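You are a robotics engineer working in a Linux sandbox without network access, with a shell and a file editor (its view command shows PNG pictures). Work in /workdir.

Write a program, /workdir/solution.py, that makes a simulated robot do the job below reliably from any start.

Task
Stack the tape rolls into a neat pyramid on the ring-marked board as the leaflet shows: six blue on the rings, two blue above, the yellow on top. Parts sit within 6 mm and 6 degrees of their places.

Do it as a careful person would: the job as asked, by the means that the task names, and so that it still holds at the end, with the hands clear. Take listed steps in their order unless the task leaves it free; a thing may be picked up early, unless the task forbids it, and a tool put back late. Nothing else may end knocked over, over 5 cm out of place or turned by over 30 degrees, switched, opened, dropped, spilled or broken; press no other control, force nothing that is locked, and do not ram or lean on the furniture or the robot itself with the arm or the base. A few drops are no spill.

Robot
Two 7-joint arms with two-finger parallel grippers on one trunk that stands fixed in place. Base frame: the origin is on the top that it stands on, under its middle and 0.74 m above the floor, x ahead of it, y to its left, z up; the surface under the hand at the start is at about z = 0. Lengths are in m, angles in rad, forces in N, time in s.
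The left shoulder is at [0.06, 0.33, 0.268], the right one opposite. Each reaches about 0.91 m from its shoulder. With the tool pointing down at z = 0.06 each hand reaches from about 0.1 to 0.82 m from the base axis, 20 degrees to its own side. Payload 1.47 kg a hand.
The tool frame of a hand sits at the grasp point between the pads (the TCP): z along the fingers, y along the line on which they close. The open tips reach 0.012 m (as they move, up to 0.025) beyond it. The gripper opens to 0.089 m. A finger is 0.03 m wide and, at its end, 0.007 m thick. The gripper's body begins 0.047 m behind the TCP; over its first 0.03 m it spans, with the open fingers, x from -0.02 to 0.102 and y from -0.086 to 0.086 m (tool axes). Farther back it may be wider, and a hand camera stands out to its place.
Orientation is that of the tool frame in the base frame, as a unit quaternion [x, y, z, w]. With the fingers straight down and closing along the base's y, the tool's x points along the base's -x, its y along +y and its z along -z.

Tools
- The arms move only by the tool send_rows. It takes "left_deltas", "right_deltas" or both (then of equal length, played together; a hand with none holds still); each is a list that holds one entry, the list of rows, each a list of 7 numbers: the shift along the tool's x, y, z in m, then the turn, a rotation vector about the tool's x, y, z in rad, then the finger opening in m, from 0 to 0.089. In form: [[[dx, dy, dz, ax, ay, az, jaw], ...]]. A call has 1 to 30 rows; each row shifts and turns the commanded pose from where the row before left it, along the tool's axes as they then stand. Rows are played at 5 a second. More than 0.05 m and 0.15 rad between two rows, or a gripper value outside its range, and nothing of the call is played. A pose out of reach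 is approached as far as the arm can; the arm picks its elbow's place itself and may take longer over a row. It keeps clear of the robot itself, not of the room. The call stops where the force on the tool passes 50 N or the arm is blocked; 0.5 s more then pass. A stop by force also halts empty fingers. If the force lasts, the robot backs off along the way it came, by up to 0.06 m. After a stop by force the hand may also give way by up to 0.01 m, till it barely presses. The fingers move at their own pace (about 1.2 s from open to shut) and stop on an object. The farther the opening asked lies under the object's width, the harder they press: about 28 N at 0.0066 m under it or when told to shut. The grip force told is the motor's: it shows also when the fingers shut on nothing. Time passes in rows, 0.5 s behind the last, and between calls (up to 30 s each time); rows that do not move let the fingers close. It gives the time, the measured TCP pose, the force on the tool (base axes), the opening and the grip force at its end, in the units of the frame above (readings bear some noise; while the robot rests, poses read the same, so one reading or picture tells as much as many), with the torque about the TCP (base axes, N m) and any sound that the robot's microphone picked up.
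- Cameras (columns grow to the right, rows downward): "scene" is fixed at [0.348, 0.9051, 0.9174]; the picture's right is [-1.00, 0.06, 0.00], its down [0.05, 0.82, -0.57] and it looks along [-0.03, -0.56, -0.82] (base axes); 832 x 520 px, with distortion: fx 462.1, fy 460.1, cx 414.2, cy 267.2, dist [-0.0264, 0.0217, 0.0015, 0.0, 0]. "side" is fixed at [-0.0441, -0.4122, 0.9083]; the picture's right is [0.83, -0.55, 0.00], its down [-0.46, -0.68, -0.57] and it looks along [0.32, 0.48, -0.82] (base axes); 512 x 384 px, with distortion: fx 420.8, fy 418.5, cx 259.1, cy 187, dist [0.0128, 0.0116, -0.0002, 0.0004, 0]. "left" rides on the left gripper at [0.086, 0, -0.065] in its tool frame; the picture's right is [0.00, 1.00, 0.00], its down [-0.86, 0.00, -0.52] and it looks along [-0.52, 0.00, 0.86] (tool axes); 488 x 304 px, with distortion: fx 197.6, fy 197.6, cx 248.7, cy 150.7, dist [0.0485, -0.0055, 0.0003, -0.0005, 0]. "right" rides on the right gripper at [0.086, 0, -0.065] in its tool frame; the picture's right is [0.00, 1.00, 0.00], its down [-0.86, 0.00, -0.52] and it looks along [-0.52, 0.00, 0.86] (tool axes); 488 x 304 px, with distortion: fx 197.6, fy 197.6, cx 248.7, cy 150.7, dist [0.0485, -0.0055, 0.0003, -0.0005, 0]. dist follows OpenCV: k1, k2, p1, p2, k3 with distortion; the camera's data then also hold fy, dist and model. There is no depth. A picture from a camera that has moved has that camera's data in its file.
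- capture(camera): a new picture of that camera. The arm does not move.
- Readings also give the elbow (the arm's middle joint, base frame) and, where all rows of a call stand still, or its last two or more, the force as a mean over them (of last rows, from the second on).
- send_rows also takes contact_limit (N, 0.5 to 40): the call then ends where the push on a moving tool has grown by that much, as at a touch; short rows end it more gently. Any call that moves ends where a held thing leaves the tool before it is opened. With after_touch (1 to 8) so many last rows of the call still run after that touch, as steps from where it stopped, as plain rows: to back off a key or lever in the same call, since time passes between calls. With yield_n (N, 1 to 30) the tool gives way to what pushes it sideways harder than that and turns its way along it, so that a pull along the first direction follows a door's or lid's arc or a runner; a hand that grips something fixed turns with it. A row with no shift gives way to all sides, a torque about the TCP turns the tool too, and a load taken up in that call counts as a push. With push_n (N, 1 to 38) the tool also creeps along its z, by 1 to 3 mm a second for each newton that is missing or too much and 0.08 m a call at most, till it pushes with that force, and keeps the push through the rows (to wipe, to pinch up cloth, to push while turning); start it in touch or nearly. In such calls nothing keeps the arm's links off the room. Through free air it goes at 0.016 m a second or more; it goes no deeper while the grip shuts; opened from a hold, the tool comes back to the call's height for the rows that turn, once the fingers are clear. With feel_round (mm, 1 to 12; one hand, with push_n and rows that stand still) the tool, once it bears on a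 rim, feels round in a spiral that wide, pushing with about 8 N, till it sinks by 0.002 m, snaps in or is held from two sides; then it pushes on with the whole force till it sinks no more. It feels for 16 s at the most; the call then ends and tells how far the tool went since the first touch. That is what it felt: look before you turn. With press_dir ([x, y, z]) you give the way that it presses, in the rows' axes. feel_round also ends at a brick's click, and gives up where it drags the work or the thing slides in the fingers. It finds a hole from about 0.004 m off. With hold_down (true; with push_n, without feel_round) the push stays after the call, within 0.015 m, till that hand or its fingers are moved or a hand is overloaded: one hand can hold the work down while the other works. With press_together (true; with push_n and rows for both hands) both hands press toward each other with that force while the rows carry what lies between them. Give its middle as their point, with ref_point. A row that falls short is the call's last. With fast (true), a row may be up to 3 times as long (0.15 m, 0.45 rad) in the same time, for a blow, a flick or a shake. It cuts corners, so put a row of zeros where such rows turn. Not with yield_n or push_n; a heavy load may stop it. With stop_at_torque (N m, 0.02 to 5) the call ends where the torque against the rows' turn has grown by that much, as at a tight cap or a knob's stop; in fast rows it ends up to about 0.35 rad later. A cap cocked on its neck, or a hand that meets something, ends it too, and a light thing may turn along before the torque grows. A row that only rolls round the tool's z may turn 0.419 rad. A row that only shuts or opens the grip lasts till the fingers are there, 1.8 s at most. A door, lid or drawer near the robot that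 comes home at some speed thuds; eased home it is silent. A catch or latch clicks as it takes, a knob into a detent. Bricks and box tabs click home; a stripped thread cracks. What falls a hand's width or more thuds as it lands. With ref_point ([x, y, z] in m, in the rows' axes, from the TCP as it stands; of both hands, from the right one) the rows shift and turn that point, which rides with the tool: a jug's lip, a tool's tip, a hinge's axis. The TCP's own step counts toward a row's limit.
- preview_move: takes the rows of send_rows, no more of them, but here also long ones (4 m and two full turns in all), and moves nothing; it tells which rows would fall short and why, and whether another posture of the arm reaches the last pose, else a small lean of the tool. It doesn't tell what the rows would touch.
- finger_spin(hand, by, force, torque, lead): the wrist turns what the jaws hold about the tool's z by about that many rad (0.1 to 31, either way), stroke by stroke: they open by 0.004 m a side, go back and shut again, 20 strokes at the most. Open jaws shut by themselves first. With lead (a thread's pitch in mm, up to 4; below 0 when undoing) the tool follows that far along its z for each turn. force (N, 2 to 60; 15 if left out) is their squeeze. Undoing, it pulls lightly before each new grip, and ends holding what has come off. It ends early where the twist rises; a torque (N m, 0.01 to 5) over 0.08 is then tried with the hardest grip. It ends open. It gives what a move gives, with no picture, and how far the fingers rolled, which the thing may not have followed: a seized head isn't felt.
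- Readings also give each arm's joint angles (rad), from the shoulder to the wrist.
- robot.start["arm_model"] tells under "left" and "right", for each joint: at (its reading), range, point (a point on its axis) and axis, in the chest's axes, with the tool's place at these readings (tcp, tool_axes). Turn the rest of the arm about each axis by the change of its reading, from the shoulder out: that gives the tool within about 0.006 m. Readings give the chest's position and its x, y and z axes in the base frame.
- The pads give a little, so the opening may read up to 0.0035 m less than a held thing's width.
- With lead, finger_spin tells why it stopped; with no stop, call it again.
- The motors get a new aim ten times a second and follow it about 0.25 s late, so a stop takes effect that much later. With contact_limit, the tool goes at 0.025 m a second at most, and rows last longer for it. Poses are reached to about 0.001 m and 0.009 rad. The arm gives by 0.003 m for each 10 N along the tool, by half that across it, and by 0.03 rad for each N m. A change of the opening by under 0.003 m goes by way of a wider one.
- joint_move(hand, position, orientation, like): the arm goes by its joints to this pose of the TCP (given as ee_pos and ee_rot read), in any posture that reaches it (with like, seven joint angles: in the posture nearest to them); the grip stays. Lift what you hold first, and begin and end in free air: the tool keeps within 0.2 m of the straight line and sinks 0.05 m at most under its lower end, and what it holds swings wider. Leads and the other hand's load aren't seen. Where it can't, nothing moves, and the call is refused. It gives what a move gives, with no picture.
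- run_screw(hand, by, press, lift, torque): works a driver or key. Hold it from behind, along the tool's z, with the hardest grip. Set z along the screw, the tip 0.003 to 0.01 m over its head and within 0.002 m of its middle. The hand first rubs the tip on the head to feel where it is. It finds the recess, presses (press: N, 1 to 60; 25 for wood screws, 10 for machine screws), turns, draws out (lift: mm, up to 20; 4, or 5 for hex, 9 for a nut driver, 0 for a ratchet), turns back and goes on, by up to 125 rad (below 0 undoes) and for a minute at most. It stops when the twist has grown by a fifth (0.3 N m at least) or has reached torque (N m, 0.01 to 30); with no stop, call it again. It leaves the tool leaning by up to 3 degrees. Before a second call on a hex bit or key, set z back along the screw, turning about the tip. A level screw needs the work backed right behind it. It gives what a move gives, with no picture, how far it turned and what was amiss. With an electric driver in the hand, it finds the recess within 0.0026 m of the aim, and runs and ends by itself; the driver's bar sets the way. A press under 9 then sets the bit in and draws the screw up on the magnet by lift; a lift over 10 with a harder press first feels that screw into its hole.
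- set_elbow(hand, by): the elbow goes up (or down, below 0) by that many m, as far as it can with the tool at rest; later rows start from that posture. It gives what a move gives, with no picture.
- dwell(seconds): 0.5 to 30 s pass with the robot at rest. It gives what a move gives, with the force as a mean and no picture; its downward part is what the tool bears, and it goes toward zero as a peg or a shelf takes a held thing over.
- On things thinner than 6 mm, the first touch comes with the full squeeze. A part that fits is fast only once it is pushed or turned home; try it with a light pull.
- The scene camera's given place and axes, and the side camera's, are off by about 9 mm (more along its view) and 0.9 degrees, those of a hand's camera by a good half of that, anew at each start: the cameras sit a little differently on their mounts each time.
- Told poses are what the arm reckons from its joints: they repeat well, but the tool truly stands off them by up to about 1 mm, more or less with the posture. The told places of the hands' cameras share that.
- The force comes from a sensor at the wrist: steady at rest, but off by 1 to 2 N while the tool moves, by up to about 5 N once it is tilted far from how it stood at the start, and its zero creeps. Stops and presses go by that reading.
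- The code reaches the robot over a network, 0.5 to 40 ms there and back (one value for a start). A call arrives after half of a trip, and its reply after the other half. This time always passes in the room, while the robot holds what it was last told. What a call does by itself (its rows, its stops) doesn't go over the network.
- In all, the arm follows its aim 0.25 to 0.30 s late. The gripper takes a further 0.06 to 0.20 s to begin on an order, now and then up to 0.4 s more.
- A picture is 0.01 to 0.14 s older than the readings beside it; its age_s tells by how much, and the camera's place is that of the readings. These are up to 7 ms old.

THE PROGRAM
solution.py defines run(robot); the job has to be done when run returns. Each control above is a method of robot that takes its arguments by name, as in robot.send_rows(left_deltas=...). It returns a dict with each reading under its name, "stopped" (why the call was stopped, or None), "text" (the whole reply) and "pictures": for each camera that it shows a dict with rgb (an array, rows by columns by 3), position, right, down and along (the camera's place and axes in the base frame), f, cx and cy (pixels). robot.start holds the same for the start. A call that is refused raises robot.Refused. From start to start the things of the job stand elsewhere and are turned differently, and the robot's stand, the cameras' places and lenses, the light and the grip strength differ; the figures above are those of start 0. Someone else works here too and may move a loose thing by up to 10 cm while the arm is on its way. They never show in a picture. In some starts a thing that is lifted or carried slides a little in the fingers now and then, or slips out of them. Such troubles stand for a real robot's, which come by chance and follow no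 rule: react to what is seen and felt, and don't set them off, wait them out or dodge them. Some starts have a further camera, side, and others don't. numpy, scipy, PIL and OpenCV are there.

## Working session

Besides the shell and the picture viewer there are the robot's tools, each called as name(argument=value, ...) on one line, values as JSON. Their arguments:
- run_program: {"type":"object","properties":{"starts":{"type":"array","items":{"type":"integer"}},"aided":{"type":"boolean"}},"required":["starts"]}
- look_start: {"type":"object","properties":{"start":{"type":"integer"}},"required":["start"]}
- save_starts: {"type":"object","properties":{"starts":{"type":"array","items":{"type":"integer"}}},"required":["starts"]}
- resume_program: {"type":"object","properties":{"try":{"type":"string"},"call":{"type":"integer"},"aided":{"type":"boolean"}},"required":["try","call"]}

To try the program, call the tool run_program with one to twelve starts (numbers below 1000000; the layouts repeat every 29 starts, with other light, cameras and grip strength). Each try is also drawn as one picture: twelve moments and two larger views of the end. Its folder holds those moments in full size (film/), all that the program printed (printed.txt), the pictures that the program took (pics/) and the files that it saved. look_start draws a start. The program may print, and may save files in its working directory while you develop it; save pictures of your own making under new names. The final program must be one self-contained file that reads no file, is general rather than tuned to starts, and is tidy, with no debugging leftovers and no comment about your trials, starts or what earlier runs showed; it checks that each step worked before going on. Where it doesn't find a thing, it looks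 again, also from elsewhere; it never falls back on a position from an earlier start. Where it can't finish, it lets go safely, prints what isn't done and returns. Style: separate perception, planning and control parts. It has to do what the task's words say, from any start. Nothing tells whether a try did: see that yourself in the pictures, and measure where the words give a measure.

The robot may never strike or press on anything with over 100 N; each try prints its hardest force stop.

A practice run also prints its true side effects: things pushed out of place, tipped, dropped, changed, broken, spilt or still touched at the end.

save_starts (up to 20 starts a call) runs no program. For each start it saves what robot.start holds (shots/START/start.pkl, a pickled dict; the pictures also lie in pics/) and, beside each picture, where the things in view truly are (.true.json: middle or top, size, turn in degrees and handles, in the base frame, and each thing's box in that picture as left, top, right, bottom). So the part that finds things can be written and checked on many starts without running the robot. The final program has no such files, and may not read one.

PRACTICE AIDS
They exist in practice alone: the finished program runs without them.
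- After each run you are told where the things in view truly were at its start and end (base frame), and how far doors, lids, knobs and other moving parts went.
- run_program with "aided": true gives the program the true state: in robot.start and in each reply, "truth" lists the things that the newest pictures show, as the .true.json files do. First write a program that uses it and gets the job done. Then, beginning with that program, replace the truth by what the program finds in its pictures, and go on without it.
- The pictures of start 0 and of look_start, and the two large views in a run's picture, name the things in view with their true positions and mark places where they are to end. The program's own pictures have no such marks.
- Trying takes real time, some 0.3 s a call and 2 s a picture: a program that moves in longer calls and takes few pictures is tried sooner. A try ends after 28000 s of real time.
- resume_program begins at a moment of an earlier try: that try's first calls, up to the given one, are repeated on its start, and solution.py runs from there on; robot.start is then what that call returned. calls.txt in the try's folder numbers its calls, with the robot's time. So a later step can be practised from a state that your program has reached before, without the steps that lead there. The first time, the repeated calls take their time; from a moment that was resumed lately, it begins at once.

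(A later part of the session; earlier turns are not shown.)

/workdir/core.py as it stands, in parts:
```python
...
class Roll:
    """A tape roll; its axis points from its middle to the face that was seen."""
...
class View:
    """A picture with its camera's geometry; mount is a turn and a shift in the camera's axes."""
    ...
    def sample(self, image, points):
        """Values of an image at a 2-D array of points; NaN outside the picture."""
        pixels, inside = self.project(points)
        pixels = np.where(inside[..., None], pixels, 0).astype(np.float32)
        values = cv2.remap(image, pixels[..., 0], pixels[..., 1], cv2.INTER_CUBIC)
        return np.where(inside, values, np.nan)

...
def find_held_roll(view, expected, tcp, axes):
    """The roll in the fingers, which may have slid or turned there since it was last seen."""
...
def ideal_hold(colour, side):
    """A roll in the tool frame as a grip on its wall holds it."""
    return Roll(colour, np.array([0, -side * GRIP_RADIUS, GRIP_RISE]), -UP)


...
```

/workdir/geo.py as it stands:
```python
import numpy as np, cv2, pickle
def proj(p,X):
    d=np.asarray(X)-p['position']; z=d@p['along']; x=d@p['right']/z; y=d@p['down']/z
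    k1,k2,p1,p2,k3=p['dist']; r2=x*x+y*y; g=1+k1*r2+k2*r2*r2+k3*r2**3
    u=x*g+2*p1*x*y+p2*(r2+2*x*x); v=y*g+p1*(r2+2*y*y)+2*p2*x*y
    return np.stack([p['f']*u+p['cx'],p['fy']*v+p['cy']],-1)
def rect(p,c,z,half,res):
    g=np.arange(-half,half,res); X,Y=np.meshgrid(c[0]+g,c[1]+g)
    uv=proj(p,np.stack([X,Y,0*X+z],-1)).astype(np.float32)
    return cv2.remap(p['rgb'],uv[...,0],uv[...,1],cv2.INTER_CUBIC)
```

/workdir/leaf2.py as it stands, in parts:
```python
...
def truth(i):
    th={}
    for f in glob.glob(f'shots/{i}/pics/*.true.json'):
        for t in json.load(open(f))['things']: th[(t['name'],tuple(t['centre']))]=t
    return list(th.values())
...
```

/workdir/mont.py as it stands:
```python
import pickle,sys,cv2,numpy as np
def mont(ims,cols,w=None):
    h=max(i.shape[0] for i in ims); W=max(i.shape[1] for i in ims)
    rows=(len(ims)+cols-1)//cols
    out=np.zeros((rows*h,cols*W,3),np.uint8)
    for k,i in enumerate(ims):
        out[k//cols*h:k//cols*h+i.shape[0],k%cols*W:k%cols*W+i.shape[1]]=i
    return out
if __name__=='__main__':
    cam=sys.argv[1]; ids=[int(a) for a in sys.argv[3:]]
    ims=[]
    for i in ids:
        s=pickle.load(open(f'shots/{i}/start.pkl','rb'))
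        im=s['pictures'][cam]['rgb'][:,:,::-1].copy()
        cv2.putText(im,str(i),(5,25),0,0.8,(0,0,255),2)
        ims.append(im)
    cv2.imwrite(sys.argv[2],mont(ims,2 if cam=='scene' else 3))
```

View /workdir/runs/006_start0/film.png

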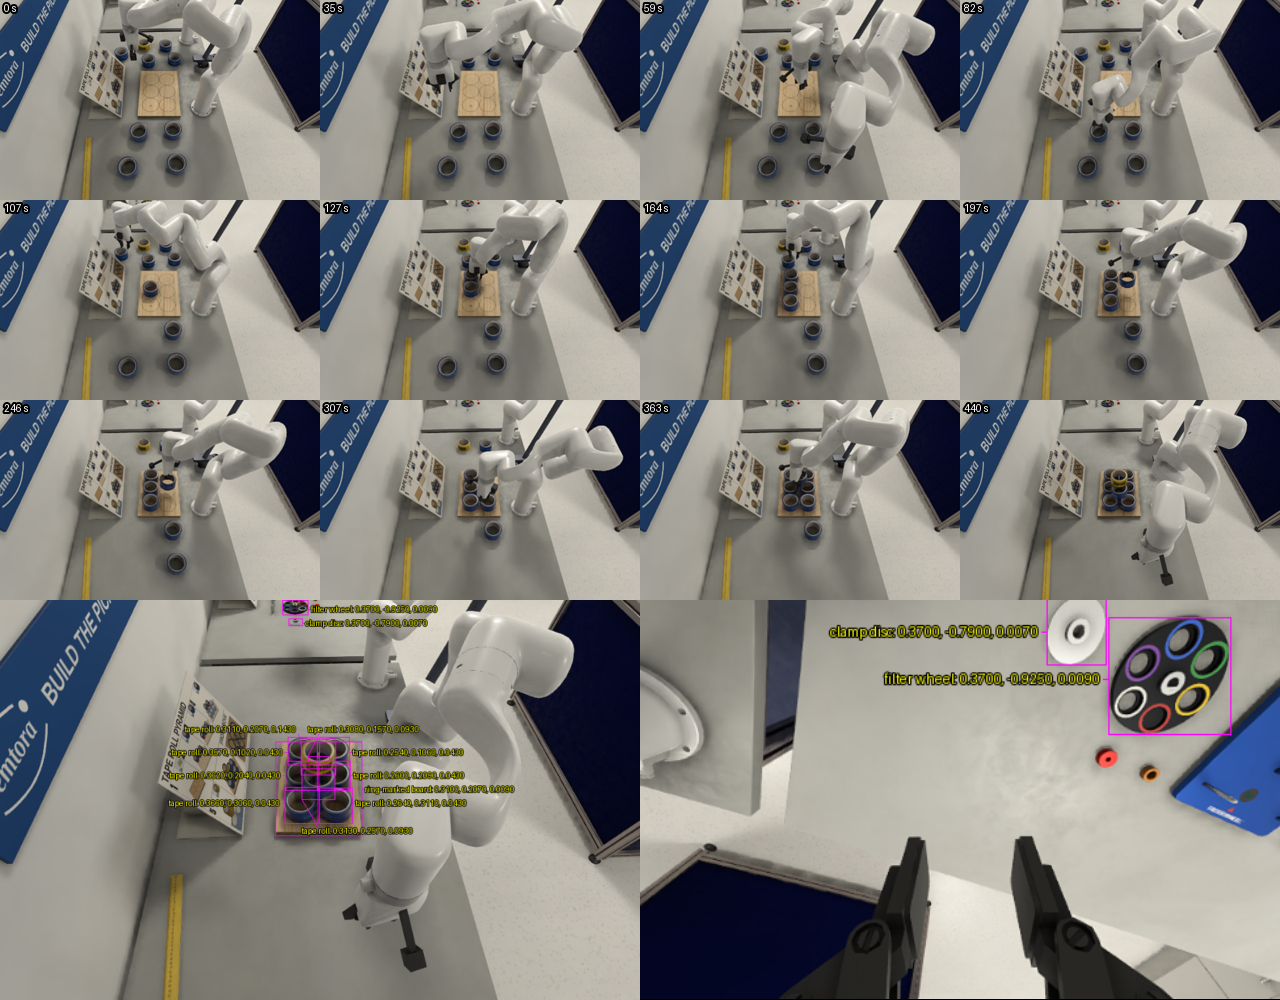

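```bash
cd /workdir && ls runs/006_start0 && sed 's/np.float64//g' runs/006_start0/trace.txt | awk 'NR>=60 && NR<=230' | cut -c1-210
```

```text
calls.txt
film
film.png
log.pkl
pics
printed.txt
solution.py
trace.txt
[62 111.3] left 6 [0.5315, -0.136, 0.0327] 0.0401 [0.2, 0.1, 0.2] [0.75, 0.897, 0.044, 1.278, -0.044, 0.972, -1.119]  
[63 113.1] left 2 [0.5316, -0.1359, 0.0327] 0.0127 [0.4, 0.4, 0.6] [0.75, 0.895, 0.044, 1.278, -0.044, 0.972, -1.117]  
[64 115.2] left 8 [0.5318, -0.1365, 0.1187] 0.0127 [0.4, 0.1, -1.0] [0.738, 0.785, 0.061, 1.218, -0.04, 1.141, -1.122]  
[66 119.5] left 18 [0.3148, 0.108, 0.1211] 0.0127 [0.4, -0.1, -1.1] [0.66, -0.272, 0.058, 2.656, 0.024, 0.763, -1.009]  
[67 119.5] capture left 17
[67 119.5] >> measure_held
[67 119.5] held [ 0.001  -0.0404  0.0074] [ 0.0011  0.0025 -1.    ]
[68 121.5] left 5 [0.3158, 0.108, 0.1218] 0.0127 [0.3, 0.2, -1.0] [0.66, -0.278, 0.056, 2.663, 0.03, 0.752, -1.005]  
[69 125.3] left 8 [0.316, 0.1084, 0.0511] 0.0127 [0.2, 0.2, -1.2] [0.651, -0.066, 0.063, 2.719, 0.021, 0.487, -1.002] stopped in row 8 (left hand): the force on the tool changed by as much as was asked; the com
[70 125.3] capture left 18
[70 125.3] >> measure_held
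[70 125.3] held [ 0.0011 -0.0402  0.0075] [ 0.006   0.0022 -1.    ]
[71 126.8] left 2 [0.3161, 0.1084, 0.0512] 0.0305 [0.3, 0.1, 0.1] [0.651, -0.066, 0.063, 2.719, 0.021, 0.487, -1.002]  
[72 128.7] left 7 [0.3157, 0.1081, 0.1364] 0.0305 [0.4, 0.2, 0.0] [0.651, -0.309, 0.063, 2.641, 0.033, 0.808, -1.011]  
[73 128.7] capture left 19
[73 128.7] PRINT Set down: blue roll, back row, at +0.102 m along the board, 0.3 mm off.
[73 128.7] >> carry_out Move(roll=Roll(colour='blue', centre=array([0.4815, 0.6709, 0.025 ]), axis=array([0., 0., 1.]), error=(0.0009803896680437687)), hand='left', side=-1, slot=Slot(step=0, colour='blue', alo
[75 135.4] left 27 [0.4911, 0.7104, 0.1195] 0.0403 [0.2, 0.0, 0.2] [-0.29, 0.513, -0.51, 1.742, 0.297, 0.962, -1.096]  
[76 135.4] capture left 20
[77 137.2] left 5 [0.4899, 0.7095, 0.0945] 0.0403 [0.3, -0.2, 0.2] [-0.298, 0.546, -0.492, 1.768, 0.318, 0.902, -1.108]  
[78 140.2] left 6 [0.4893, 0.7102, 0.0341] 0.0403 [0.6, -0.3, 0.0] [-0.314, 0.66, -0.468, 1.785, 0.398, 0.791, -1.152]  
[79 141.8] left 2 [0.4892, 0.7102, 0.0341] 0.0127 [0.0, 0.2, 0.1] [-0.314, 0.66, -0.468, 1.785, 0.398, 0.791, -1.152]  
[80 143.9] left 8 [0.4897, 0.71, 0.1197] 0.0127 [0.3, -0.2, -1.0] [-0.278, 0.513, -0.522, 1.747, 0.3, 0.962, -1.091]  
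[82 148.7] left 21 [0.3973, 0.3303, 0.1221] 0.0127 [0.6, -0.1, -1.3] [0.248, -0.284, -0.253, 2.656, -0.106, 0.77, -0.833]  
[83 148.7] capture left 21
[83 148.7] >> measure_held
[83 148.7] held [0.0004 0.0419 0.009 ] [ 0.0031  0.0016 -1.    ]
[84 150.6] left 5 [0.3977, 0.3317, 0.1224] 0.0127 [0.5, -0.3, -1.5] [0.248, -0.286, -0.26, 2.656, -0.098, 0.768, -0.846]  
[85 154.4] left 8 [0.3981, 0.3319, 0.0519] 0.0127 [0.3, -0.6, 0.5] [0.265, -0.075, -0.279, 2.723, -0.037, 0.487, -0.897] stopped in row 8 (left hand): the force on the tool changed by as much as was asked; the 
[86 154.4] capture left 22
[86 154.4] >> measure_held
[86 154.4] held [0.0004 0.0422 0.0087] [ 0.0089 -0.003  -1.    ]
[87 155.8] left 2 [0.3978, 0.3313, 0.052] 0.03 [0.4, 0.0, 0.1] [0.265, -0.075, -0.279, 2.723, -0.037, 0.487, -0.895]  
[88 157.8] left 7 [0.3979, 0.3314, 0.1374] 0.03 [0.5, -0.3, 0.0] [0.239, -0.326, -0.248, 2.644, -0.103, 0.813, -0.841]  
[89 157.8] capture left 23
[89 157.8] PRINT Set down: blue roll, back row, at -0.102 m along the board, 0.7 mm off.
[89 157.8] >> carry_out Move(roll=Roll(colour='blue', centre=array([ 0.3727, -0.0654,  0.025 ]), axis=array([0., 0., 1.]), error=(0.0009905221269265372)), hand='left', side=1, slot=Slot(step=1, colour='blue', a
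[91 162.2] left 17 [0.3318, -0.0518, 0.1189] 0.0401 [0.6, -0.3, -0.2] [0.733, 0.148, 0.222, 2.201, -0.038, 0.798, -0.948]  
[92 162.2] capture left 24
[93 164.1] left 5 [0.333, -0.0515, 0.0931] 0.0401 [0.5, -0.2, -0.2] [0.733, 0.201, 0.218, 2.22, -0.058, 0.73, -0.935]  
[94 167.2] left 6 [0.3331, -0.0511, 0.0338] 0.0401 [0.6, 0.0, -0.1] [0.747, 0.335, 0.197, 2.246, -0.119, 0.571, -0.887]  
[95 169.0] left 2 [0.3329, -0.0514, 0.0339] 0.0127 [0.4, -0.1, 0.0] [0.747, 0.335, 0.199, 2.246, -0.119, 0.571, -0.887]  
[96 171.2] left 8 [0.334, -0.0515, 0.119] 0.0127 [0.5, -0.4, -1.3] [0.714, 0.152, 0.237, 2.196, -0.045, 0.801, -0.941]  
[98 177.2] left 27 [0.2573, 0.1666, 0.1215] 0.0127 [0.5, -0.1, -1.3] [0.492, -0.634, 0.223, 2.911, 0.176, 0.859, 0.559]  
[99 177.2] capture left 25
[99 177.2] >> measure_held
[99 177.2] held [-0.004  -0.0458  0.0121] [ 0.0018  0.0306 -0.9995]
[100 179.3] left 5 [0.2619, 0.1631, 0.1217] 0.0127 [0.4, -0.2, -1.5] [0.494, -0.62, 0.204, 2.908, 0.19, 0.836, 0.536]  
[101 183.1] left 8 [0.2622, 0.1625, 0.0531] 0.0127 [0.4, -0.2, -1.2] [0.49, -0.358, 0.246, 2.985, 0.211, 0.494, 0.539] stopped in row 8 (left hand): the force on the tool changed by as much as was asked; the co
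[102 183.1] capture left 26
[102 183.1] >> measure_held
[102 183.1] held [-0.0031 -0.0455  0.0117] [-0.0053  0.0422 -0.9991]
[103 184.5] left 2 [0.2621, 0.1626, 0.053] 0.0305 [0.4, -0.6, 0.1] [0.496, -0.36, 0.237, 2.99, 0.222, 0.489, 0.525]  
[104 186.5] left 7 [0.2623, 0.1637, 0.1384] 0.0305 [0.4, -0.3, 0.1] [0.485, -0.672, 0.202, 2.887, 0.188, 0.902, 0.532]  
[105 186.5] capture left 27
[105 186.5] PRINT Set down: blue roll, front row, at +0.000 m along the board, 6.6 mm off.
[105 186.5] >> carry_out Move(roll=Roll(colour='blue', centre=array([0.2623, 0.2031, 0.043 ]), axis=array([0., 0., 1.]), error=(0.0005398475304929779)), hand='left', side=1, slot=Slot(step=1, colour='blue', alo
[107 188.5] left 5 [0.2622, 0.1623, 0.1374] 0.0403 [0.4, -0.2, 0.3] [0.482, -0.648, 0.22, 2.871, 0.178, 0.909, 0.552]  
[108 188.5] capture left 28
[109 190.3] left 5 [0.2618, 0.1631, 0.1108] 0.0403 [0.5, -0.3, 0.0] [0.482, -0.578, 0.234, 2.915, 0.188, 0.798, 0.55]  
[110 193.3] left 6 [0.2615, 0.1627, 0.0519] 0.0403 [0.6, -0.3, -0.1] [0.468, -0.342, 0.278, 2.971, 0.19, 0.508, 0.565]  
[111 195.1] left 2 [0.2614, 0.1627, 0.0519] 0.0127 [0.6, -0.4, 0.2] [0.468, -0.342, 0.279, 2.971, 0.19, 0.51, 0.567]  
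[112 197.2] left 8 [0.2622, 0.1612, 0.1373] 0.0127 [0.5, -0.5, -1.1] [0.475, -0.641, 0.234, 2.866, 0.178, 0.911, 0.557]  
[114 198.8] left 5 [0.2583, 0.1673, 0.1219] 0.0127 [0.7, -0.5, -1.2] [0.476, -0.634, 0.234, 2.909, 0.185, 0.86, 0.548]  
[115 198.8] capture left 29
[115 198.8] >> measure_held
[115 198.8] held [-0.0001 -0.0409  0.0089] [-0.0014  0.0012 -1.    ]
[116 200.9] left 5 [0.2585, 0.1672, 0.1221] 0.0127 [0.7, -0.6, -1.2] [0.476, -0.634, 0.234, 2.909, 0.185, 0.86, 0.548]  
[117 204.6] left 8 [0.2584, 0.168, 0.0516] 0.0127 [0.9, -0.6, -0.3] [0.468, -0.365, 0.272, 2.99, 0.201, 0.515, 0.543] stopped in row 8 (left hand): the force on the tool changed by as much as was asked; the com
[118 204.6] capture left 30
[118 204.6] >> measure_held
[118 204.6] held [-0.0011 -0.0459  0.0177] [-0.1396  0.0003 -0.9902]
[119 208.8] left 5 [0.2588, 0.1681, 0.0599] 0.0127 [0.4, -0.4, -1.3] [0.469, -0.405, 0.265, 2.985, 0.202, 0.559, 0.538]  
[120 210.6] left 6 [0.2628, 0.1622, 0.0645] 0.0127 [0.7, -0.4, -1.4] [0.456, -0.302, 0.204, 2.861, 0.227, 0.702, 0.466]  
[121 211.8] left 2 [0.2622, 0.1623, 0.0579] 0.0127 [0.4, -0.3, -1.6] [0.457, -0.278, 0.208, 2.868, 0.23, 0.672, 0.464] stopped in row 2 (left hand): the force on the tool changed by as much as was asked; the co
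[122 211.8] capture left 31
[122 211.8] >> measure_held
[122 211.8] held [-0.0038 -0.0459  0.0122] [-0.0188  0.0428 -0.9989]
[123 213.4] left 5 [0.2623, 0.1624, 0.0654] 0.0127 [0.5, -0.5, -1.4] [0.456, -0.307, 0.206, 2.862, 0.227, 0.707, 0.466]  
[124 215.2] left 6 [0.2628, 0.163, 0.0657] 0.0127 [0.4, -0.5, -1.1] [0.482, -0.403, 0.227, 2.965, 0.251, 0.576, 0.482]  
[125 216.5] left 2 [0.2627, 0.1632, 0.0546] 0.0127 [0.6, -0.1, -0.7] [0.482, -0.358, 0.234, 2.978, 0.257, 0.513, 0.48] stopped in row 2 (left hand): the force on the tool changed by as much as was asked; the co
[126 216.5] capture left 32
[126 216.5] >> measure_held
[126 216.5] held [-0.0002 -0.041   0.008 ] [-0.0101  0.01   -0.9999]
[127 218.2] left 5 [0.2633, 0.1631, 0.0627] 0.0127 [0.6, -0.4, -1.1] [0.482, -0.396, 0.23, 2.972, 0.253, 0.555, 0.48]  
[128 219.7] left 5 [0.2596, 0.1678, 0.063] 0.0127 [0.5, -0.3, -1.4] [0.464, -0.41, 0.258, 2.976, 0.22, 0.581, 0.52]  
[129 221.1] left 2 [0.2592, 0.1676, 0.0521] 0.0127 [0.6, -0.1, -1.3] [0.463, -0.365, 0.269, 2.988, 0.222, 0.517, 0.524] stopped in row 2 (left hand): the force on the tool changed by as much as was asked; the c
[130 221.1] capture left 33
[130 221.1] >> measure_held
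[130 221.1] held [-0.0017 -0.0455  0.0128] [-0.0585  0.0389 -0.9975]
[131 224.6] left 5 [0.2589, 0.1681, 0.0602] 0.0127 [0.5, -0.3, -1.5] [0.466, -0.405, 0.264, 2.985, 0.222, 0.559, 0.524]  
[132 226.2] left 5 [0.2611, 0.1638, 0.0612] 0.0127 [0.6, -0.3, -1.3] [0.476, -0.368, 0.215, 2.948, 0.262, 0.592, 0.457]  
[133 227.3] left 2 [0.2613, 0.1636, 0.0557] 0.0127 [0.7, -0.6, -1.2] [0.476, -0.342, 0.216, 2.95, 0.265, 0.564, 0.454] stopped in row 2 (left hand): the force on the tool changed by as much as was asked; the co
[134 227.3] capture left 34
[134 227.3] >> measure_held
[134 227.3] held [-0.0003 -0.041   0.0083] [-0.0115  0.0084 -0.9999]
[135 229.0] left 5 [0.2614, 0.1636, 0.0635] 0.0127 [0.5, -0.4, -1.4] [0.475, -0.377, 0.215, 2.944, 0.262, 0.604, 0.459]  
[136 230.2] left 2 [0.2618, 0.1632, 0.0557] 0.0127 [0.5, -0.4, -1.4] [0.476, -0.339, 0.218, 2.948, 0.265, 0.562, 0.456] stopped in row 2 (left hand): the force on the tool changed by as much as was asked; the c
[137 231.6] left 2 [0.2618, 0.1632, 0.0557] 0.0305 [0.4, -0.6, -0.2] [0.476, -0.339, 0.218, 2.948, 0.265, 0.562, 0.456]  
[138 233.6] left 7 [0.2615, 0.1643, 0.1404] 0.0305 [0.4, -0.4, -0.2] [0.457, -0.628, 0.19, 2.845, 0.22, 0.953, 0.482]  
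[139 233.6] capture left 35
[139 233.6] PRINT Set down: blue roll, front row, at +0.000 m along the board, 5.2 mm off.
[139 233.6] >> carry_out Move(roll=Roll(colour='blue', centre=array([0.2603, 0.2037, 0.043 ]), axis=array([0., 0., 1.]), error=(0.000542450576620301)), hand='left', side=1, slot=Slot(step=1, colour='blue', alon
[141 235.5] left 5 [0.2603, 0.1628, 0.1368] 0.0403 [0.4, -0.4, -0.1] [0.461, -0.653, 0.253, 2.871, 0.19, 0.918, 0.543]  
[142 235.5] capture left 36
[143 237.4] left 5 [0.2593, 0.1621, 0.1113] 0.0403 [0.6, -0.6, -0.1] [0.463, -0.583, 0.271, 2.913, 0.204, 0.808, 0.545]  
[144 240.4] left 6 [0.2591, 0.1623, 0.0521] 0.0403 [0.4, -0.4, -0.1] [0.45, -0.351, 0.311, 2.974, 0.213, 0.517, 0.553]  
[145 242.2] left 2 [0.2591, 0.1623, 0.0521] 0.0127 [0.3, -0.1, 0.1] [0.45, -0.351, 0.311, 2.974, 0.213, 0.515, 0.553]  
[146 244.4] left 8 [0.2603, 0.1622, 0.1371] 0.0127 [0.5, -0.4, -1.2] [0.459, -0.656, 0.255, 2.873, 0.197, 0.916, 0.538]  
[148 246.0] left 5 [0.2589, 0.1674, 0.1219] 0.0127 [0.4, -0.6, -1.1] [0.457, -0.637, 0.255, 2.909, 0.202, 0.86, 0.527]  
[149 246.0] capture left 37
[149 246.0] >> measure_held
[149 246.0] held [-0.0004 -0.0413  0.0091] [ 0.0004 -0.0008 -1.    ]
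[150 248.0] left 5 [0.259, 0.1673, 0.1221] 0.0127 [0.4, -0.7, -1.3] [0.457, -0.637, 0.255, 2.909, 0.202, 0.86, 0.527]  
[151 251.8] left 8 [0.2589, 0.167, 0.052] 0.0127 [0.6, -0.6, -0.3] [0.447, -0.367, 0.302, 2.988, 0.22, 0.513, 0.532] stopped in row 8 (left hand): the force on the tool changed by as much as was asked; the comm
[152 251.8] capture left 38
[152 251.8] >> measure_held
[152 251.8] held [-0.0002 -0.0442  0.0132] [-0.0663  0.0204 -0.9976]
[153 255.7] left 5 [0.2592, 0.1672, 0.0597] 0.0127 [0.4, -0.5, -1.3] [0.449, -0.405, 0.295, 2.985, 0.222, 0.555, 0.529]  
[154 257.2] left 5 [0.2599, 0.1655, 0.0613] 0.0127 [0.4, -0.5, -1.3] [0.449, -0.367, 0.251, 2.939, 0.25, 0.613, 0.478]  
[155 258.4] left 2 [0.2602, 0.1652, 0.056] 0.0127 [0.5, -0.5, -1.5] [0.449, -0.34, 0.253, 2.941, 0.251, 0.585, 0.476] stopped in row 2 (left hand): the force on the tool changed by as much as was asked; the com
[156 258.4] capture left 39
[156 258.4] >> measure_held
[156 258.4] held [-0.0005 -0.0409  0.0088] [-0.0013  0.0069 -1.    ]
[157 260.0] left 5 [0.2602, 0.1649, 0.0635] 0.0127 [0.4, -0.4, -1.3] [0.449, -0.37, 0.246, 2.932, 0.251, 0.63, 0.471]  
[158 261.6] left 5 [0.2589, 0.1677, 0.0634] 0.0127 [0.5, -0.3, -1.4] [0.45, -0.424, 0.29, 2.985, 0.23, 0.574, 0.525]  
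[159 263.0] left 2 [0.2594, 0.1673, 0.0522] 0.0127 [0.3, 0.0, 0.3] [0.445, -0.367, 0.298, 2.988, 0.229, 0.513, 0.529] stopped in row 2 (left hand): the force on the tool changed by as much as was asked; the com
[160 263.0] capture left 40
[160 263.0] >> measure_held
[160 263.0] held [-0.0036 -0.046   0.0121] [-0.0066  0.0437 -0.999 ]
[161 264.9] left 5 [0.2588, 0.1679, 0.0603] 0.0127 [0.7, -0.5, -1.3] [0.45, -0.412, 0.291, 2.986, 0.232, 0.559, 0.525]  
[162 266.5] left 5 [0.2628, 0.1636, 0.0612] 0.0127 [0.8, -0.7, -1.2] [0.466, -0.398, 0.257, 2.981, 0.265, 0.539, 0.473]  
[163 267.7] left 2 [0.2618, 0.1636, 0.055] 0.0127 [0.6, -0.4, -1.3] [0.468, -0.372, 0.258, 2.986, 0.271, 0.51, 0.469] stopped in row 2 (left hand): the force on the tool changed by as much as was asked; the com
[164 267.7] capture left 41
[164 267.7] >> measure_held
[164 267.7] held [-0.0005 -0.0413  0.008 ] [-0.0007  0.0094 -1.    ]
[165 269.3] left 5 [0.2625, 0.1637, 0.0631] 0.0127 [0.5, -0.4, -1.6] [0.466, -0.407, 0.257, 2.979, 0.265, 0.55, 0.473]  
[166 270.9] left 5 [0.2596, 0.1672, 0.063] 0.0127 [0.5, -0.3, -1.6] [0.447, -0.415, 0.291, 2.979, 0.23, 0.572, 0.524]  
[167 272.2] left 2 [0.2598, 0.1672, 0.0518] 0.0127 [0.8, -1.0, -0.6] [0.443, -0.363, 0.3, 2.986, 0.229, 0.513, 0.527] stopped in row 2 (left hand): the force on the tool changed by as much as was asked; the com
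[168 272.2] capture left 42
[168 272.2] >> measure_held
[168 272.2] held [-0.0003 -0.0411  0.0083] [-0.0021  0.0087 -1.    ]
[169 274.1] left 2 [0.2597, 0.1674, 0.0518] 0.03 [0.5, -0.5, -0.3] [0.443, -0.363, 0.298, 2.986, 0.229, 0.513, 0.527]  
[170 276.1] left 7 [0.2591, 0.1674, 0.1367] 0.03 [0.5, -0.5, -0.2] [0.447, -0.675, 0.251, 2.883, 0.204, 0.925, 0.524]  
[171 276.1] capture left 43
[171 276.1] PRINT Set down: blue roll, front row, at +0.000 m along the board, 0.5 mm off.
[171 276.1] >> carry_out Move(roll=Roll(colour='blue', centre=array([0.2479, 0.6633, 0.025 ]), axis=array([0., 0., 1.]), error=(0.0010235936198225218)), hand='left', side=-1, slot=Slot(step=1, colour='blue', al
[173 281.5] left 22 [0.2079, 0.6566, 0.1188] 0.0401 [0.8, -0.5, 0.0] [-0.674, -0.218, -0.478, 2.59, -0.145, 0.754, 0.709]  
[174 281.5] capture left 44
[175 283.3] left 5 [0.2071, 0.6565, 0.0932] 0.0401 [0.6, -0.4, 0.0] [-0.663, -0.148, -0.494, 2.62, -0.115, 0.661, 0.681]  
[176 286.3] left 6 [0.2079, 0.6562, 0.034] 0.0401 [0.3, -0.4, -0.1] [-0.639, 0.058, -0.496, 2.649, 0.065, 0.445, 0.55]  
[177 288.1] left 2 [0.2078, 0.656, 0.0338] 0.0127 [0.7, -0.5, -0.4] [-0.637, 0.054, -0.496, 2.658, 0.054, 0.433, 0.559]  
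[178 290.3] left 8 [0.2077, 0.6563, 0.119] 0.0125 [0.5, -0.4, -1.4] [-0.665, -0.223, -0.485, 2.595, -0.155, 0.752, 0.716]  
[180 294.3] left 17 [0.2983, 0.4981, 0.1468] 0.0125 [0.4, -0.7, -1.4] [-0.321, -0.543, -0.3, 2.768, -0.197, 0.902, 0.159]  
[181 298.2] left 17 [0.2843, 0.3465, 0.1223] 0.0125 [0.4, -0.5, -1.3] [0.127, -0.813, -0.237, 3.002, -0.211, 0.948, -0.438]  
[182 298.2] capture left 45
[182 298.2] >> measure_held
[182 298.2] held [-0.0003  0.0416  0.0202] [ 0.0024  0.0046 -1.    ]
[183 300.4] left 5 [0.2843, 0.3466, 0.122] 0.0125 [0.5, -0.6, -1.3] [0.126, -0.813, -0.244, 3.002, -0.209, 0.946, -0.445]  
[184 303.6] left 7 [0.2844, 0.3467, 0.0633] 0.0125 [0.2, -0.8, 0.5] [0.115, -0.583, -0.281, 3.084, -0.246, 0.637, -0.445] stopped in row 7 (left hand): the force on the tool changed by as much as was asked; the
[185 303.6] capture left 46
[185 303.6] >> measure_held
[185 303.6] held [-0.0002  0.0417  0.02  ] [ 0.007   0.0016 -1.    ]
[186 305.0] left 2 [0.2845, 0.3458, 0.0634] 0.03 [0.6, -0.4, -0.2] [0.119, -0.583, -0.278, 3.084, -0.244, 0.637, -0.442]  
[187 307.0] left 7 [0.2848, 0.3455, 0.1479] 0.03 [0.7, -0.6, -0.3] [0.133, -0.867, -0.223, 2.948, -0.187, 1.054, -0.443]  
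[188 307.0] capture left 47
[188 307.0] PRINT Set down: blue roll, front row, at -0.102 m along the board, 0.2 mm off.
[188 307.0] >> carry_out Move(roll=Roll(colour='blue', centre=array([ 0.1865, -0.0743,  0.025 ]), axis=array([0., 0., 1.]), error=(0.0017744873198082577)), hand='left', side=1, slot=Slot(step=1, colour='blue', 
[190 312.4] left 21 [0.1796, -0.1155, 0.1185] 0.0401 [0.4, -0.5, -0.3] [0.731, 0.152, 0.585, 2.225, -0.115, 0.799, 1.215]  
[191 312.4] capture left 48
[192 314.1] left 5 [0.179, -0.1198, 0.0926] 0.0401 [0.6, -0.3, -0.1] [0.752, 0.223, 0.567, 2.229, -0.176, 0.737, 1.264]  
```

```bash
cd /workdir && cat > t5.py <<'EOF'
import pickle,numpy as np,sys
from core import *
from mont import mont
np.set_printoptions(precision=4,suppress=True,linewidth=200)
D=pickle.load(open(sys.argv[1]+'/log.pkl','rb')); L=D['calls']; print(D['mounts'])
ims=[cv2.resize(L[int(i)][2]['rgb'][:,:,::-1],None,fx=1.5,fy=1.5,interpolation=cv2.INTER_CUBIC) for i in sys.argv[2:]]
cv2.imwrite('view/a.png',mont(ims,2))
EOF
python3 t5.py runs/006_start0 25 26 29 30 17 46
```

```text
{'left': array([ 0.0071, -0.0059,  0.0092, -0.0004, -0.0036,  0.0046]), 'right': array([ 0.0029,  0.0023,  0.0071, -0.0016, -0.001 , -0.0048])}
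```

View /workdir/view/a.png

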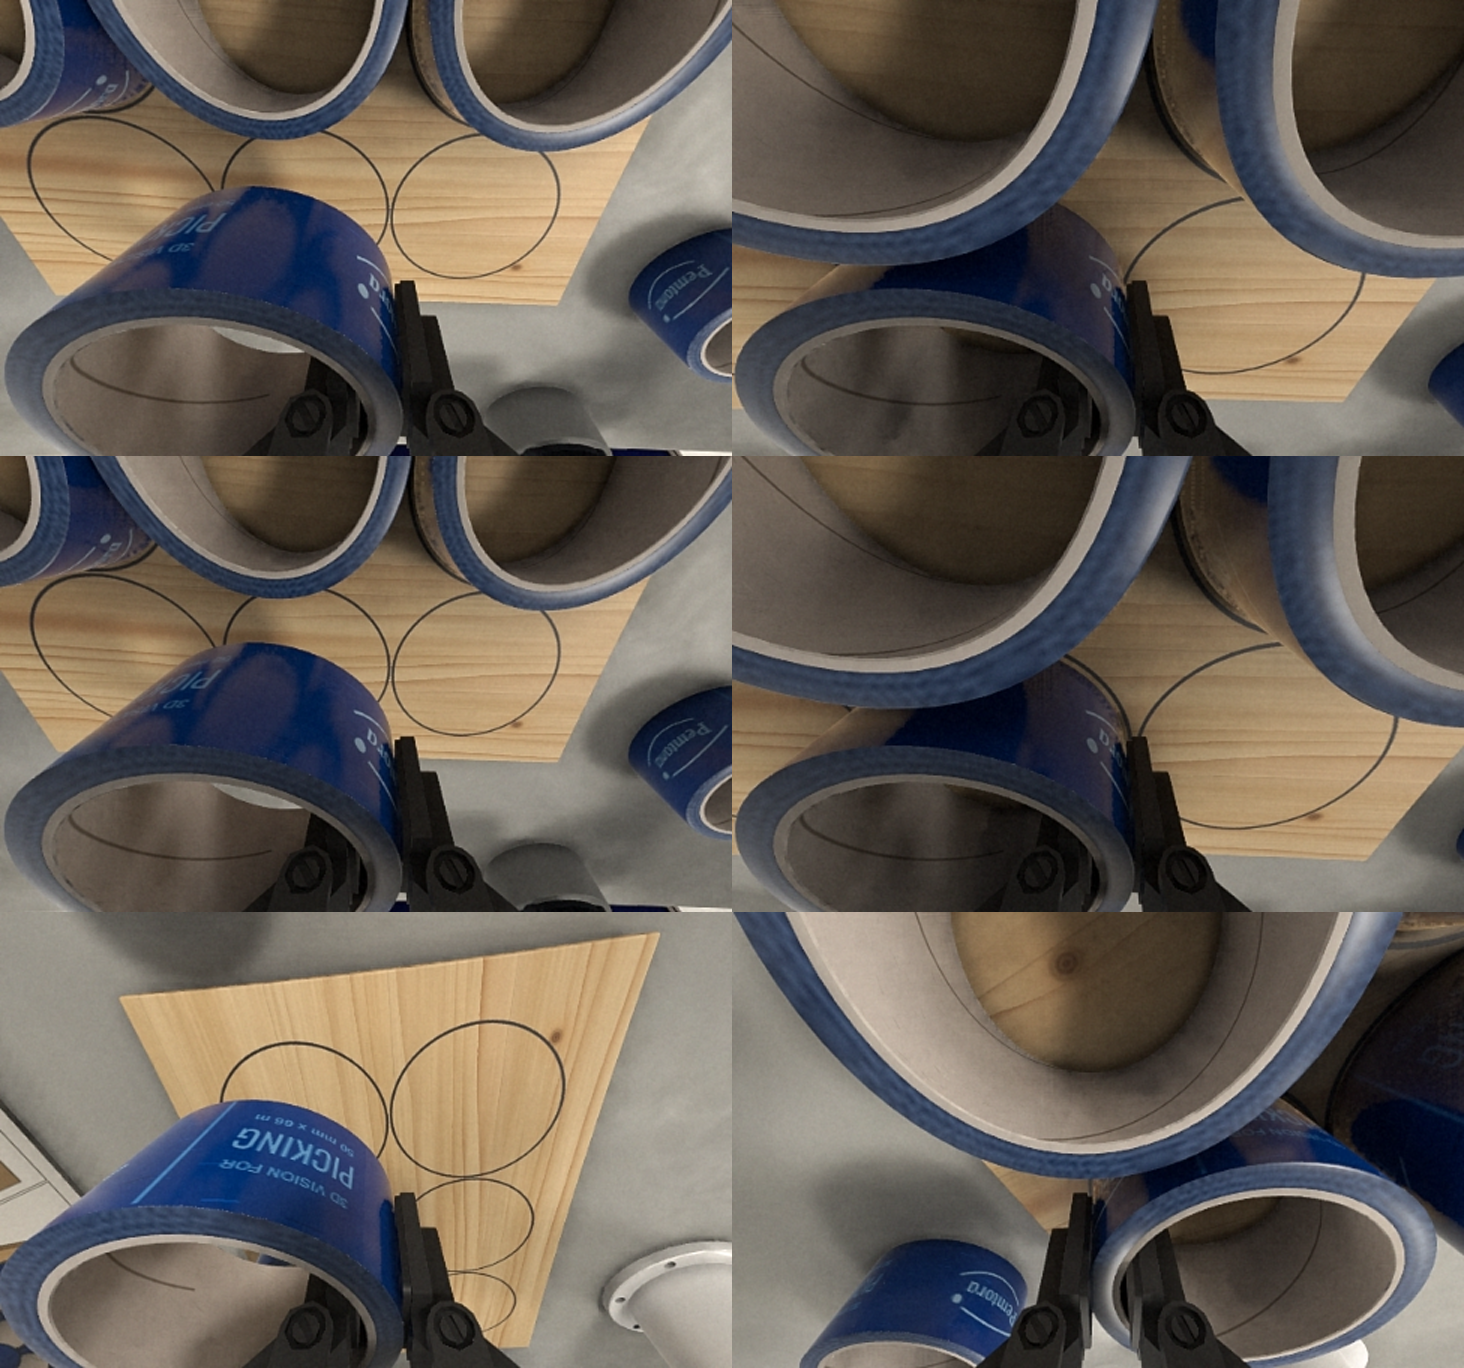

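```bash
cd /workdir && cat > t6.py <<'EOF'
import pickle,numpy as np,sys
from core import *
from mont import mont
np.set_printoptions(precision=2,suppress=True,linewidth=220)
D=pickle.load(open('runs/006_start0/log.pkl','rb')); L=D['calls']
CAM=np.array([.086,0,-.065]); CA=np.array([[0,1,0],[-.8572,0,-.515],[-.515,0,.8572]]).T
ims=[]
for i,side,z in ((26,1,.0088),(30,1,.0088),(17,1,.0074),(46,-1,.02),(len(L)-3,0,0)):
    n,c,p,t=L[i]; v=View(p,D['mounts'][c])
    R=v.told_axes@CA.T; tcp=v.told_position-R@CAM
    if side==0:
        for side in (-1,1):
            h=ideal_hold('yellow',side); r=find_held_roll(v,Roll('yellow',tcp+R@h.centre,R@h.axis),tcp,R)
            if r: break
        rim=r.rim
    else: rim=tcp+R@np.array([0,-side*.0412,z-.025])
    ang=np.linspace(0,2*np.pi,360); rad=np.arange(.032,.054,.0002)
    pts=rim+rad[:,None,None]*(np.cos(ang)[:,None]*R[:,0]+np.sin(ang)[:,None]*R[:,1])[None]
    rgb=np.stack([v.sample(p['rgb'][:,:,k].astype(np.float32),pts) for k in range(3)],-1)
    ims.append(cv2.resize(np.clip(np.nan_to_num(rgb)*1.5,0,255).astype(np.uint8)[:,:,::-1],None,fx=2,fy=2))
    for a in (20,330,270 if side>0 else 90):
        print(i,a); print(np.round(rgb[10:100:5,a-3:a+3].mean(1).T))
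cv2.imwrite('view/a.png',mont(ims,2))
EOF
python3 t6.py
```

```text
26 20
[[20. 25. 33. 40. 42. 95. 94. 38. 35. 35. 32. 38. 34. 36. 39. -0.  1.  1.]
 [15. 20. 27. 33. 34. 88. 88. 39. 41. 40. 38. 44. 40. 44. 46. 12. 14. 14.]
 [10. 13. 18. 22. 24. 80. 82. 44. 53. 53. 51. 57. 54. 58. 62. 40. 43. 43.]]
26 330
[[ 76.  80.  82.  87.  93. 102. 102.  52.  54.  50.  53.  53.  51.  47. 118. 154. 154. 151.]
 [ 71.  72.  75.  79.  85.  95.  95.  55.  60.  54.  57.  57.  55.  50. 104. 131. 130. 126.]
 [ 62.  65.  67.  71.  77.  87.  88.  61.  69.  63.  67.  67.  64.  58.  89.  99.  96.  92.]]
26 270
[[ 77.  79.  78.  78.  78.  94. 108. 105.  80.  94.  99. 105. 116. 124. 138. 155. 153. 152.]
 [ 70.  72.  71.  71.  71.  86. 101. 100.  79.  96. 100. 106. 115. 123. 136. 151. 149. 148.]
 [ 64.  64.  64.  65.  64.  79.  92.  93.  81.  99. 102. 108. 116. 122. 133. 143. 140. 138.]]
30 20
[[26. 25. 31. 37. 67. 87. 83. 29. 34. 30. 36. 32. 34. 34. 20.  1.  0.  0.]
 [22. 19. 24. 30. 60. 82. 80. 33. 39. 35. 41. 38. 41. 41. 29. 12. 12. 11.]
 [17. 13. 16. 21. 52. 74. 76. 42. 51. 47. 54. 50. 54. 55. 49. 40. 38. 37.]]
30 330
[[ 68.  69.  70.  73.  76.  97.  97.  48.  51.  47.  52.  50.  48.  47. 108. 148. 153. 155.]
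 [ 61.  63.  64.  67.  70.  90.  90.  49.  57.  51.  56.  54.  53.  50.  94. 124. 129. 132.]
 [ 55.  56.  57.  60.  62.  83.  83.  55.  66.  58.  65.  64.  61.  58.  82.  90.  95.  97.]]
30 270
[[ 74.  72.  76.  76.  81.  93. 106.  84.  87.  92.  93. 108. 116. 126. 127. 132. 135. 133.]
 [ 68.  65.  68.  68.  74.  87.  98.  80.  88.  94.  93. 108. 116. 124. 126. 130. 131. 129.]
 [ 60.  58.  60.  62.  68.  80.  89.  80.  92.  97.  97. 110. 117. 124. 120. 120. 121. 120.]]
17 20
[[158. 156. 126. 122. 123. 158. 162.  78.  59.  46.  50.  55.  48.  43.  52.  24.  21.  21.]
 [142. 142. 118. 115. 115. 147. 152.  79.  70.  57.  61.  65.  58.  51.  62.  49.  48.  51.]
 [125. 127. 106. 103. 101. 134. 140.  86.  91.  77.  81.  86.  78.  70.  87.  97. 101. 106.]]
17 330
[[ 92.  92.  89.  89.  84. 186. 182.  53.  67.  59.  62.  63.  55.  64. 145. 193. 195. 195.]
 [ 80.  80.  77.  76.  73. 174. 170.  58.  80.  72.  75.  77.  68.  77. 144. 185. 186. 186.]
 [ 68.  69.  67.  66.  62. 162. 157.  72. 104.  95. 100. 102.  93. 102. 151. 170. 172. 171.]]
17 270
[[128. 125. 120. 130. 174. 181. 132.  74.  80.  77.  94.  96. 106.  85.  59.  64.  60.  42.]
 [115. 111. 108. 118. 161. 170. 130.  83.  88.  83. 101. 100. 109.  85.  57.  61.  59.  46.]
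 [101.  99.  95. 105. 148. 158. 132. 103. 108. 100. 118. 114. 119.  92.  62.  62.  61.  58.]]
46 20
[[ 59.  61.  63.  64.  59. 206. 195.  99.  87.  84.  86.  94.  90. 105.  89.  13.  15.   1.]
 [ 52.  54.  55.  57.  51. 194. 182. 100.  99.  95.  95. 105.  99. 112. 103.  42.  24.   7.]
 [ 46.  47.  49.  51.  43. 180. 168. 109. 122. 116. 116. 128. 119. 130. 132.  90.  45.  23.]]
46 330
[[ 56.  55.  56.  55.  47. 177. 169. 103.  57.  48.  48.  60.  46.  50.  55.  -2.   1.   1.]
 [ 45.  44.  44.  44.  35. 166. 159. 102.  69.  62.  62.  75.  60.  64.  67.   6.   9.   8.]
 [ 33.  32.  31.  31.  22. 153. 148. 109.  93.  89.  87. 101.  86.  89.  91.  30.  33.  28.]]
46 90
[[ 94.  96.  97.  99. 140. 204. 154. 102. 107. 100. 108. 106. 108. 171. 188. 188. 189. 187.]
 [ 84.  86.  87.  90. 128. 191. 149. 108. 114. 108. 118. 115. 114. 171. 184. 183. 184. 182.]
 [ 75.  77.  78.  80. 116. 177. 147. 125. 133. 126. 136. 133. 129. 170. 172. 171. 172. 171.]]
64 20
[[ 62.  63.  66.  66.  76. 156. 144. 185. 179. 176. 159. 147. 140. 146. 133. 144. 124. 134.]
 [ 56.  57.  59.  60.  69. 146. 133. 167. 161. 156. 139. 126. 118. 123. 111. 126. 123. 135.]
 [ 50.  51.  54.  53.  61. 133. 119. 133. 127. 115.  93.  78.  67.  65.  57.  90. 121. 135.]]
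64 330
[[ 50.  58.  54.  50.  66. 119. 113. 103. 100. 107. 102.  95.  93.  95. 101. 115. 116. 117.]
 [ 44.  53.  49.  45.  60. 110. 103.  87.  82.  90.  83.  78.  75.  78.  80.  89.  90.  91.]
 [ 39.  47.  44.  41.  54. 101.  88.  50.  43.  47.  40.  36.  33.  34.  20.   6.   6.   9.]]
64 90
[[ 68.  69.  70.  70. 108. 160. 173. 166. 160. 170. 171. 168. 172.  nan  nan  nan  nan  nan]
 [ 63.  62.  63.  62.  99. 150. 161. 146. 141. 149. 148. 147. 151.  nan  nan  nan  nan  nan]
 [ 56.  57.  57.  56.  91. 137. 142. 103.  90.  97.  96. 100. 105.  nan  nan  nan  nan  nan]]
```

View /workdir/view/a.png

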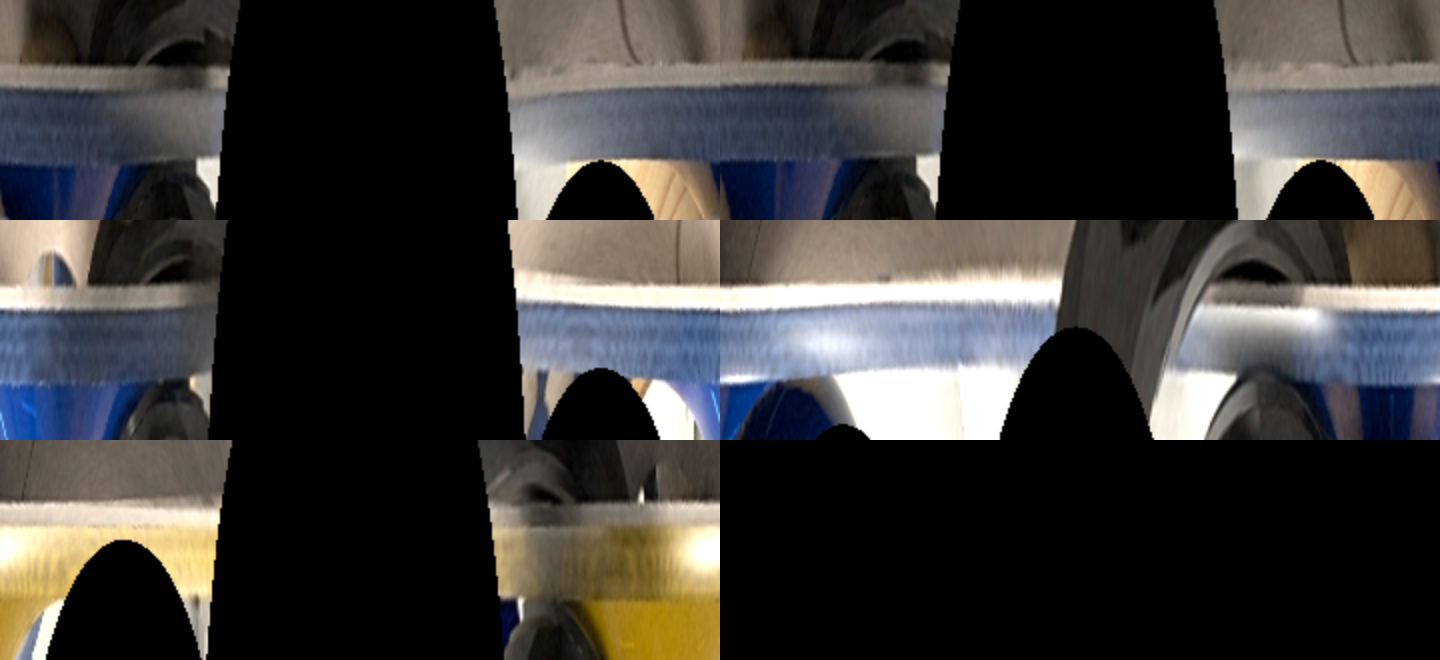

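```bash
cd /workdir && cat > t7.py <<'EOF'
import pickle,numpy as np,sys
from core import *
from leaf2 import truth
np.set_printoptions(precision=2,suppress=True,linewidth=220)
for i in range(40):
    s=pickle.load(open(f'shots/{i}/start.pkl','rb')); T=truth(i)
    out=[]
    for c in ('left','right'):
        v=View(s['pictures'][c])
        m=(v.grey>70)&(abs(v.warmth)<.12)
        b=v.warmth[(v.warmth<-.15)]
        out.append(f"{c} table {np.median(v.warmth[m]):.3f} grey {np.median(v.grey[m]):.0f}")
    print(i,out)
EOF
python3 t7.py; cat shots/0/*left*.true.json 2>/dev/null | head -c 900; ls shots/0 shots/0/pics
```

```text
0 ['left table 0.048 grey 140', 'right table 0.035 grey 142']
1 ['left table 0.020 grey 151', 'right table 0.012 grey 165']
2 ['left table 0.023 grey 135', 'right table 0.000 grey 177']
3 ['left table 0.038 grey 118', 'right table 0.050 grey 142']
4 ['left table -0.036 grey 141', 'right table -0.033 grey 157']
5 ['left table 0.031 grey 119', 'right table 0.059 grey 138']
6 ['left table 0.084 grey 131', 'right table 0.054 grey 161']
7 ['left table -0.024 grey 134', 'right table 0.037 grey 139']
8 ['left table 0.000 grey 160', 'right table -0.008 grey 165']
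9 ['left table -0.017 grey 149', 'right table -0.029 grey 168']
10 ['left table -0.034 grey 147', 'right table -0.014 grey 155']
11 ['left table 0.053 grey 133', 'right table 0.032 grey 144']
12 ['left table 0.009 grey 155', 'right table 0.028 grey 144']
13 ['left table 0.020 grey 144', 'right table 0.020 grey 165']
14 ['left table 0.010 grey 128', 'right table 0.022 grey 144']
15 ['left table -0.022 grey 181', 'right table -0.055 grey 187']
16 ['left table 0.064 grey 177', 'right table 0.083 grey 174']
17 ['left table 0.049 grey 148', 'right table 0.005 grey 148']
18 ['left table 0.023 grey 139', 'right table 0.000 grey 159']
19 ['left table -0.004 grey 140', 'right table -0.101 grey 152']
20 ['left table -0.016 grey 156', 'right table 0.022 grey 157']
21 ['left table 0.035 grey 159', 'right table 0.023 grey 174']
22 ['left table 0.023 grey 126', 'right table 0.035 grey 165']
23 ['left table -0.020 grey 130', 'right table -0.003 grey 157']
24 ['left table 0.016 grey 137', 'right table 0.005 grey 178']
25 ['left table 0.061 grey 129', 'right table 0.046 grey 138']
26 ['left table 0.044 grey 156', 'right table 0.040 grey 139']
27 ['left table -0.029 grey 143', 'right table -0.014 grey 134']
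28 ['left table 0.007 grey 173', 'right table 0.036 grey 167']
29 ['left table 0.077 grey 141', 'right table 0.017 grey 126']
30 ['left table 0.017 grey 170', 'right table 0.005 grey 185']
31 ['left table 0.026 grey 163', 'right table -0.005 grey 181']
32 ['left table 0.020 grey 127', 'right table 0.027 grey 176']
33 ['left table 0.014 grey 187', 'right table 0.053 grey 137']
34 ['left table 0.000 grey 157', 'right table 0.029 grey 143']
35 ['left table 0.076 grey 155', 'right table 0.030 grey 140']
36 ['left table 0.024 grey 135', 'right table 0.025 grey 137']
37 ['left table 0.021 grey 157', 'right table 0.057 grey 174']
38 ['left table 0.035 grey 127', 'right table 0.046 grey 137']
39 ['left table -0.042 grey 130', 'right table -0.014 grey 148']
shots/0:
pics
start.pkl

shots/0/pics:
000_left.json
000_left.png
000_left.true.json
000_right.json
000_right.png
000_right.true.json
000_scene.json
000_scene.png
000_scene.true.json
000_side.json
000_side.png
000_side.true.json
```

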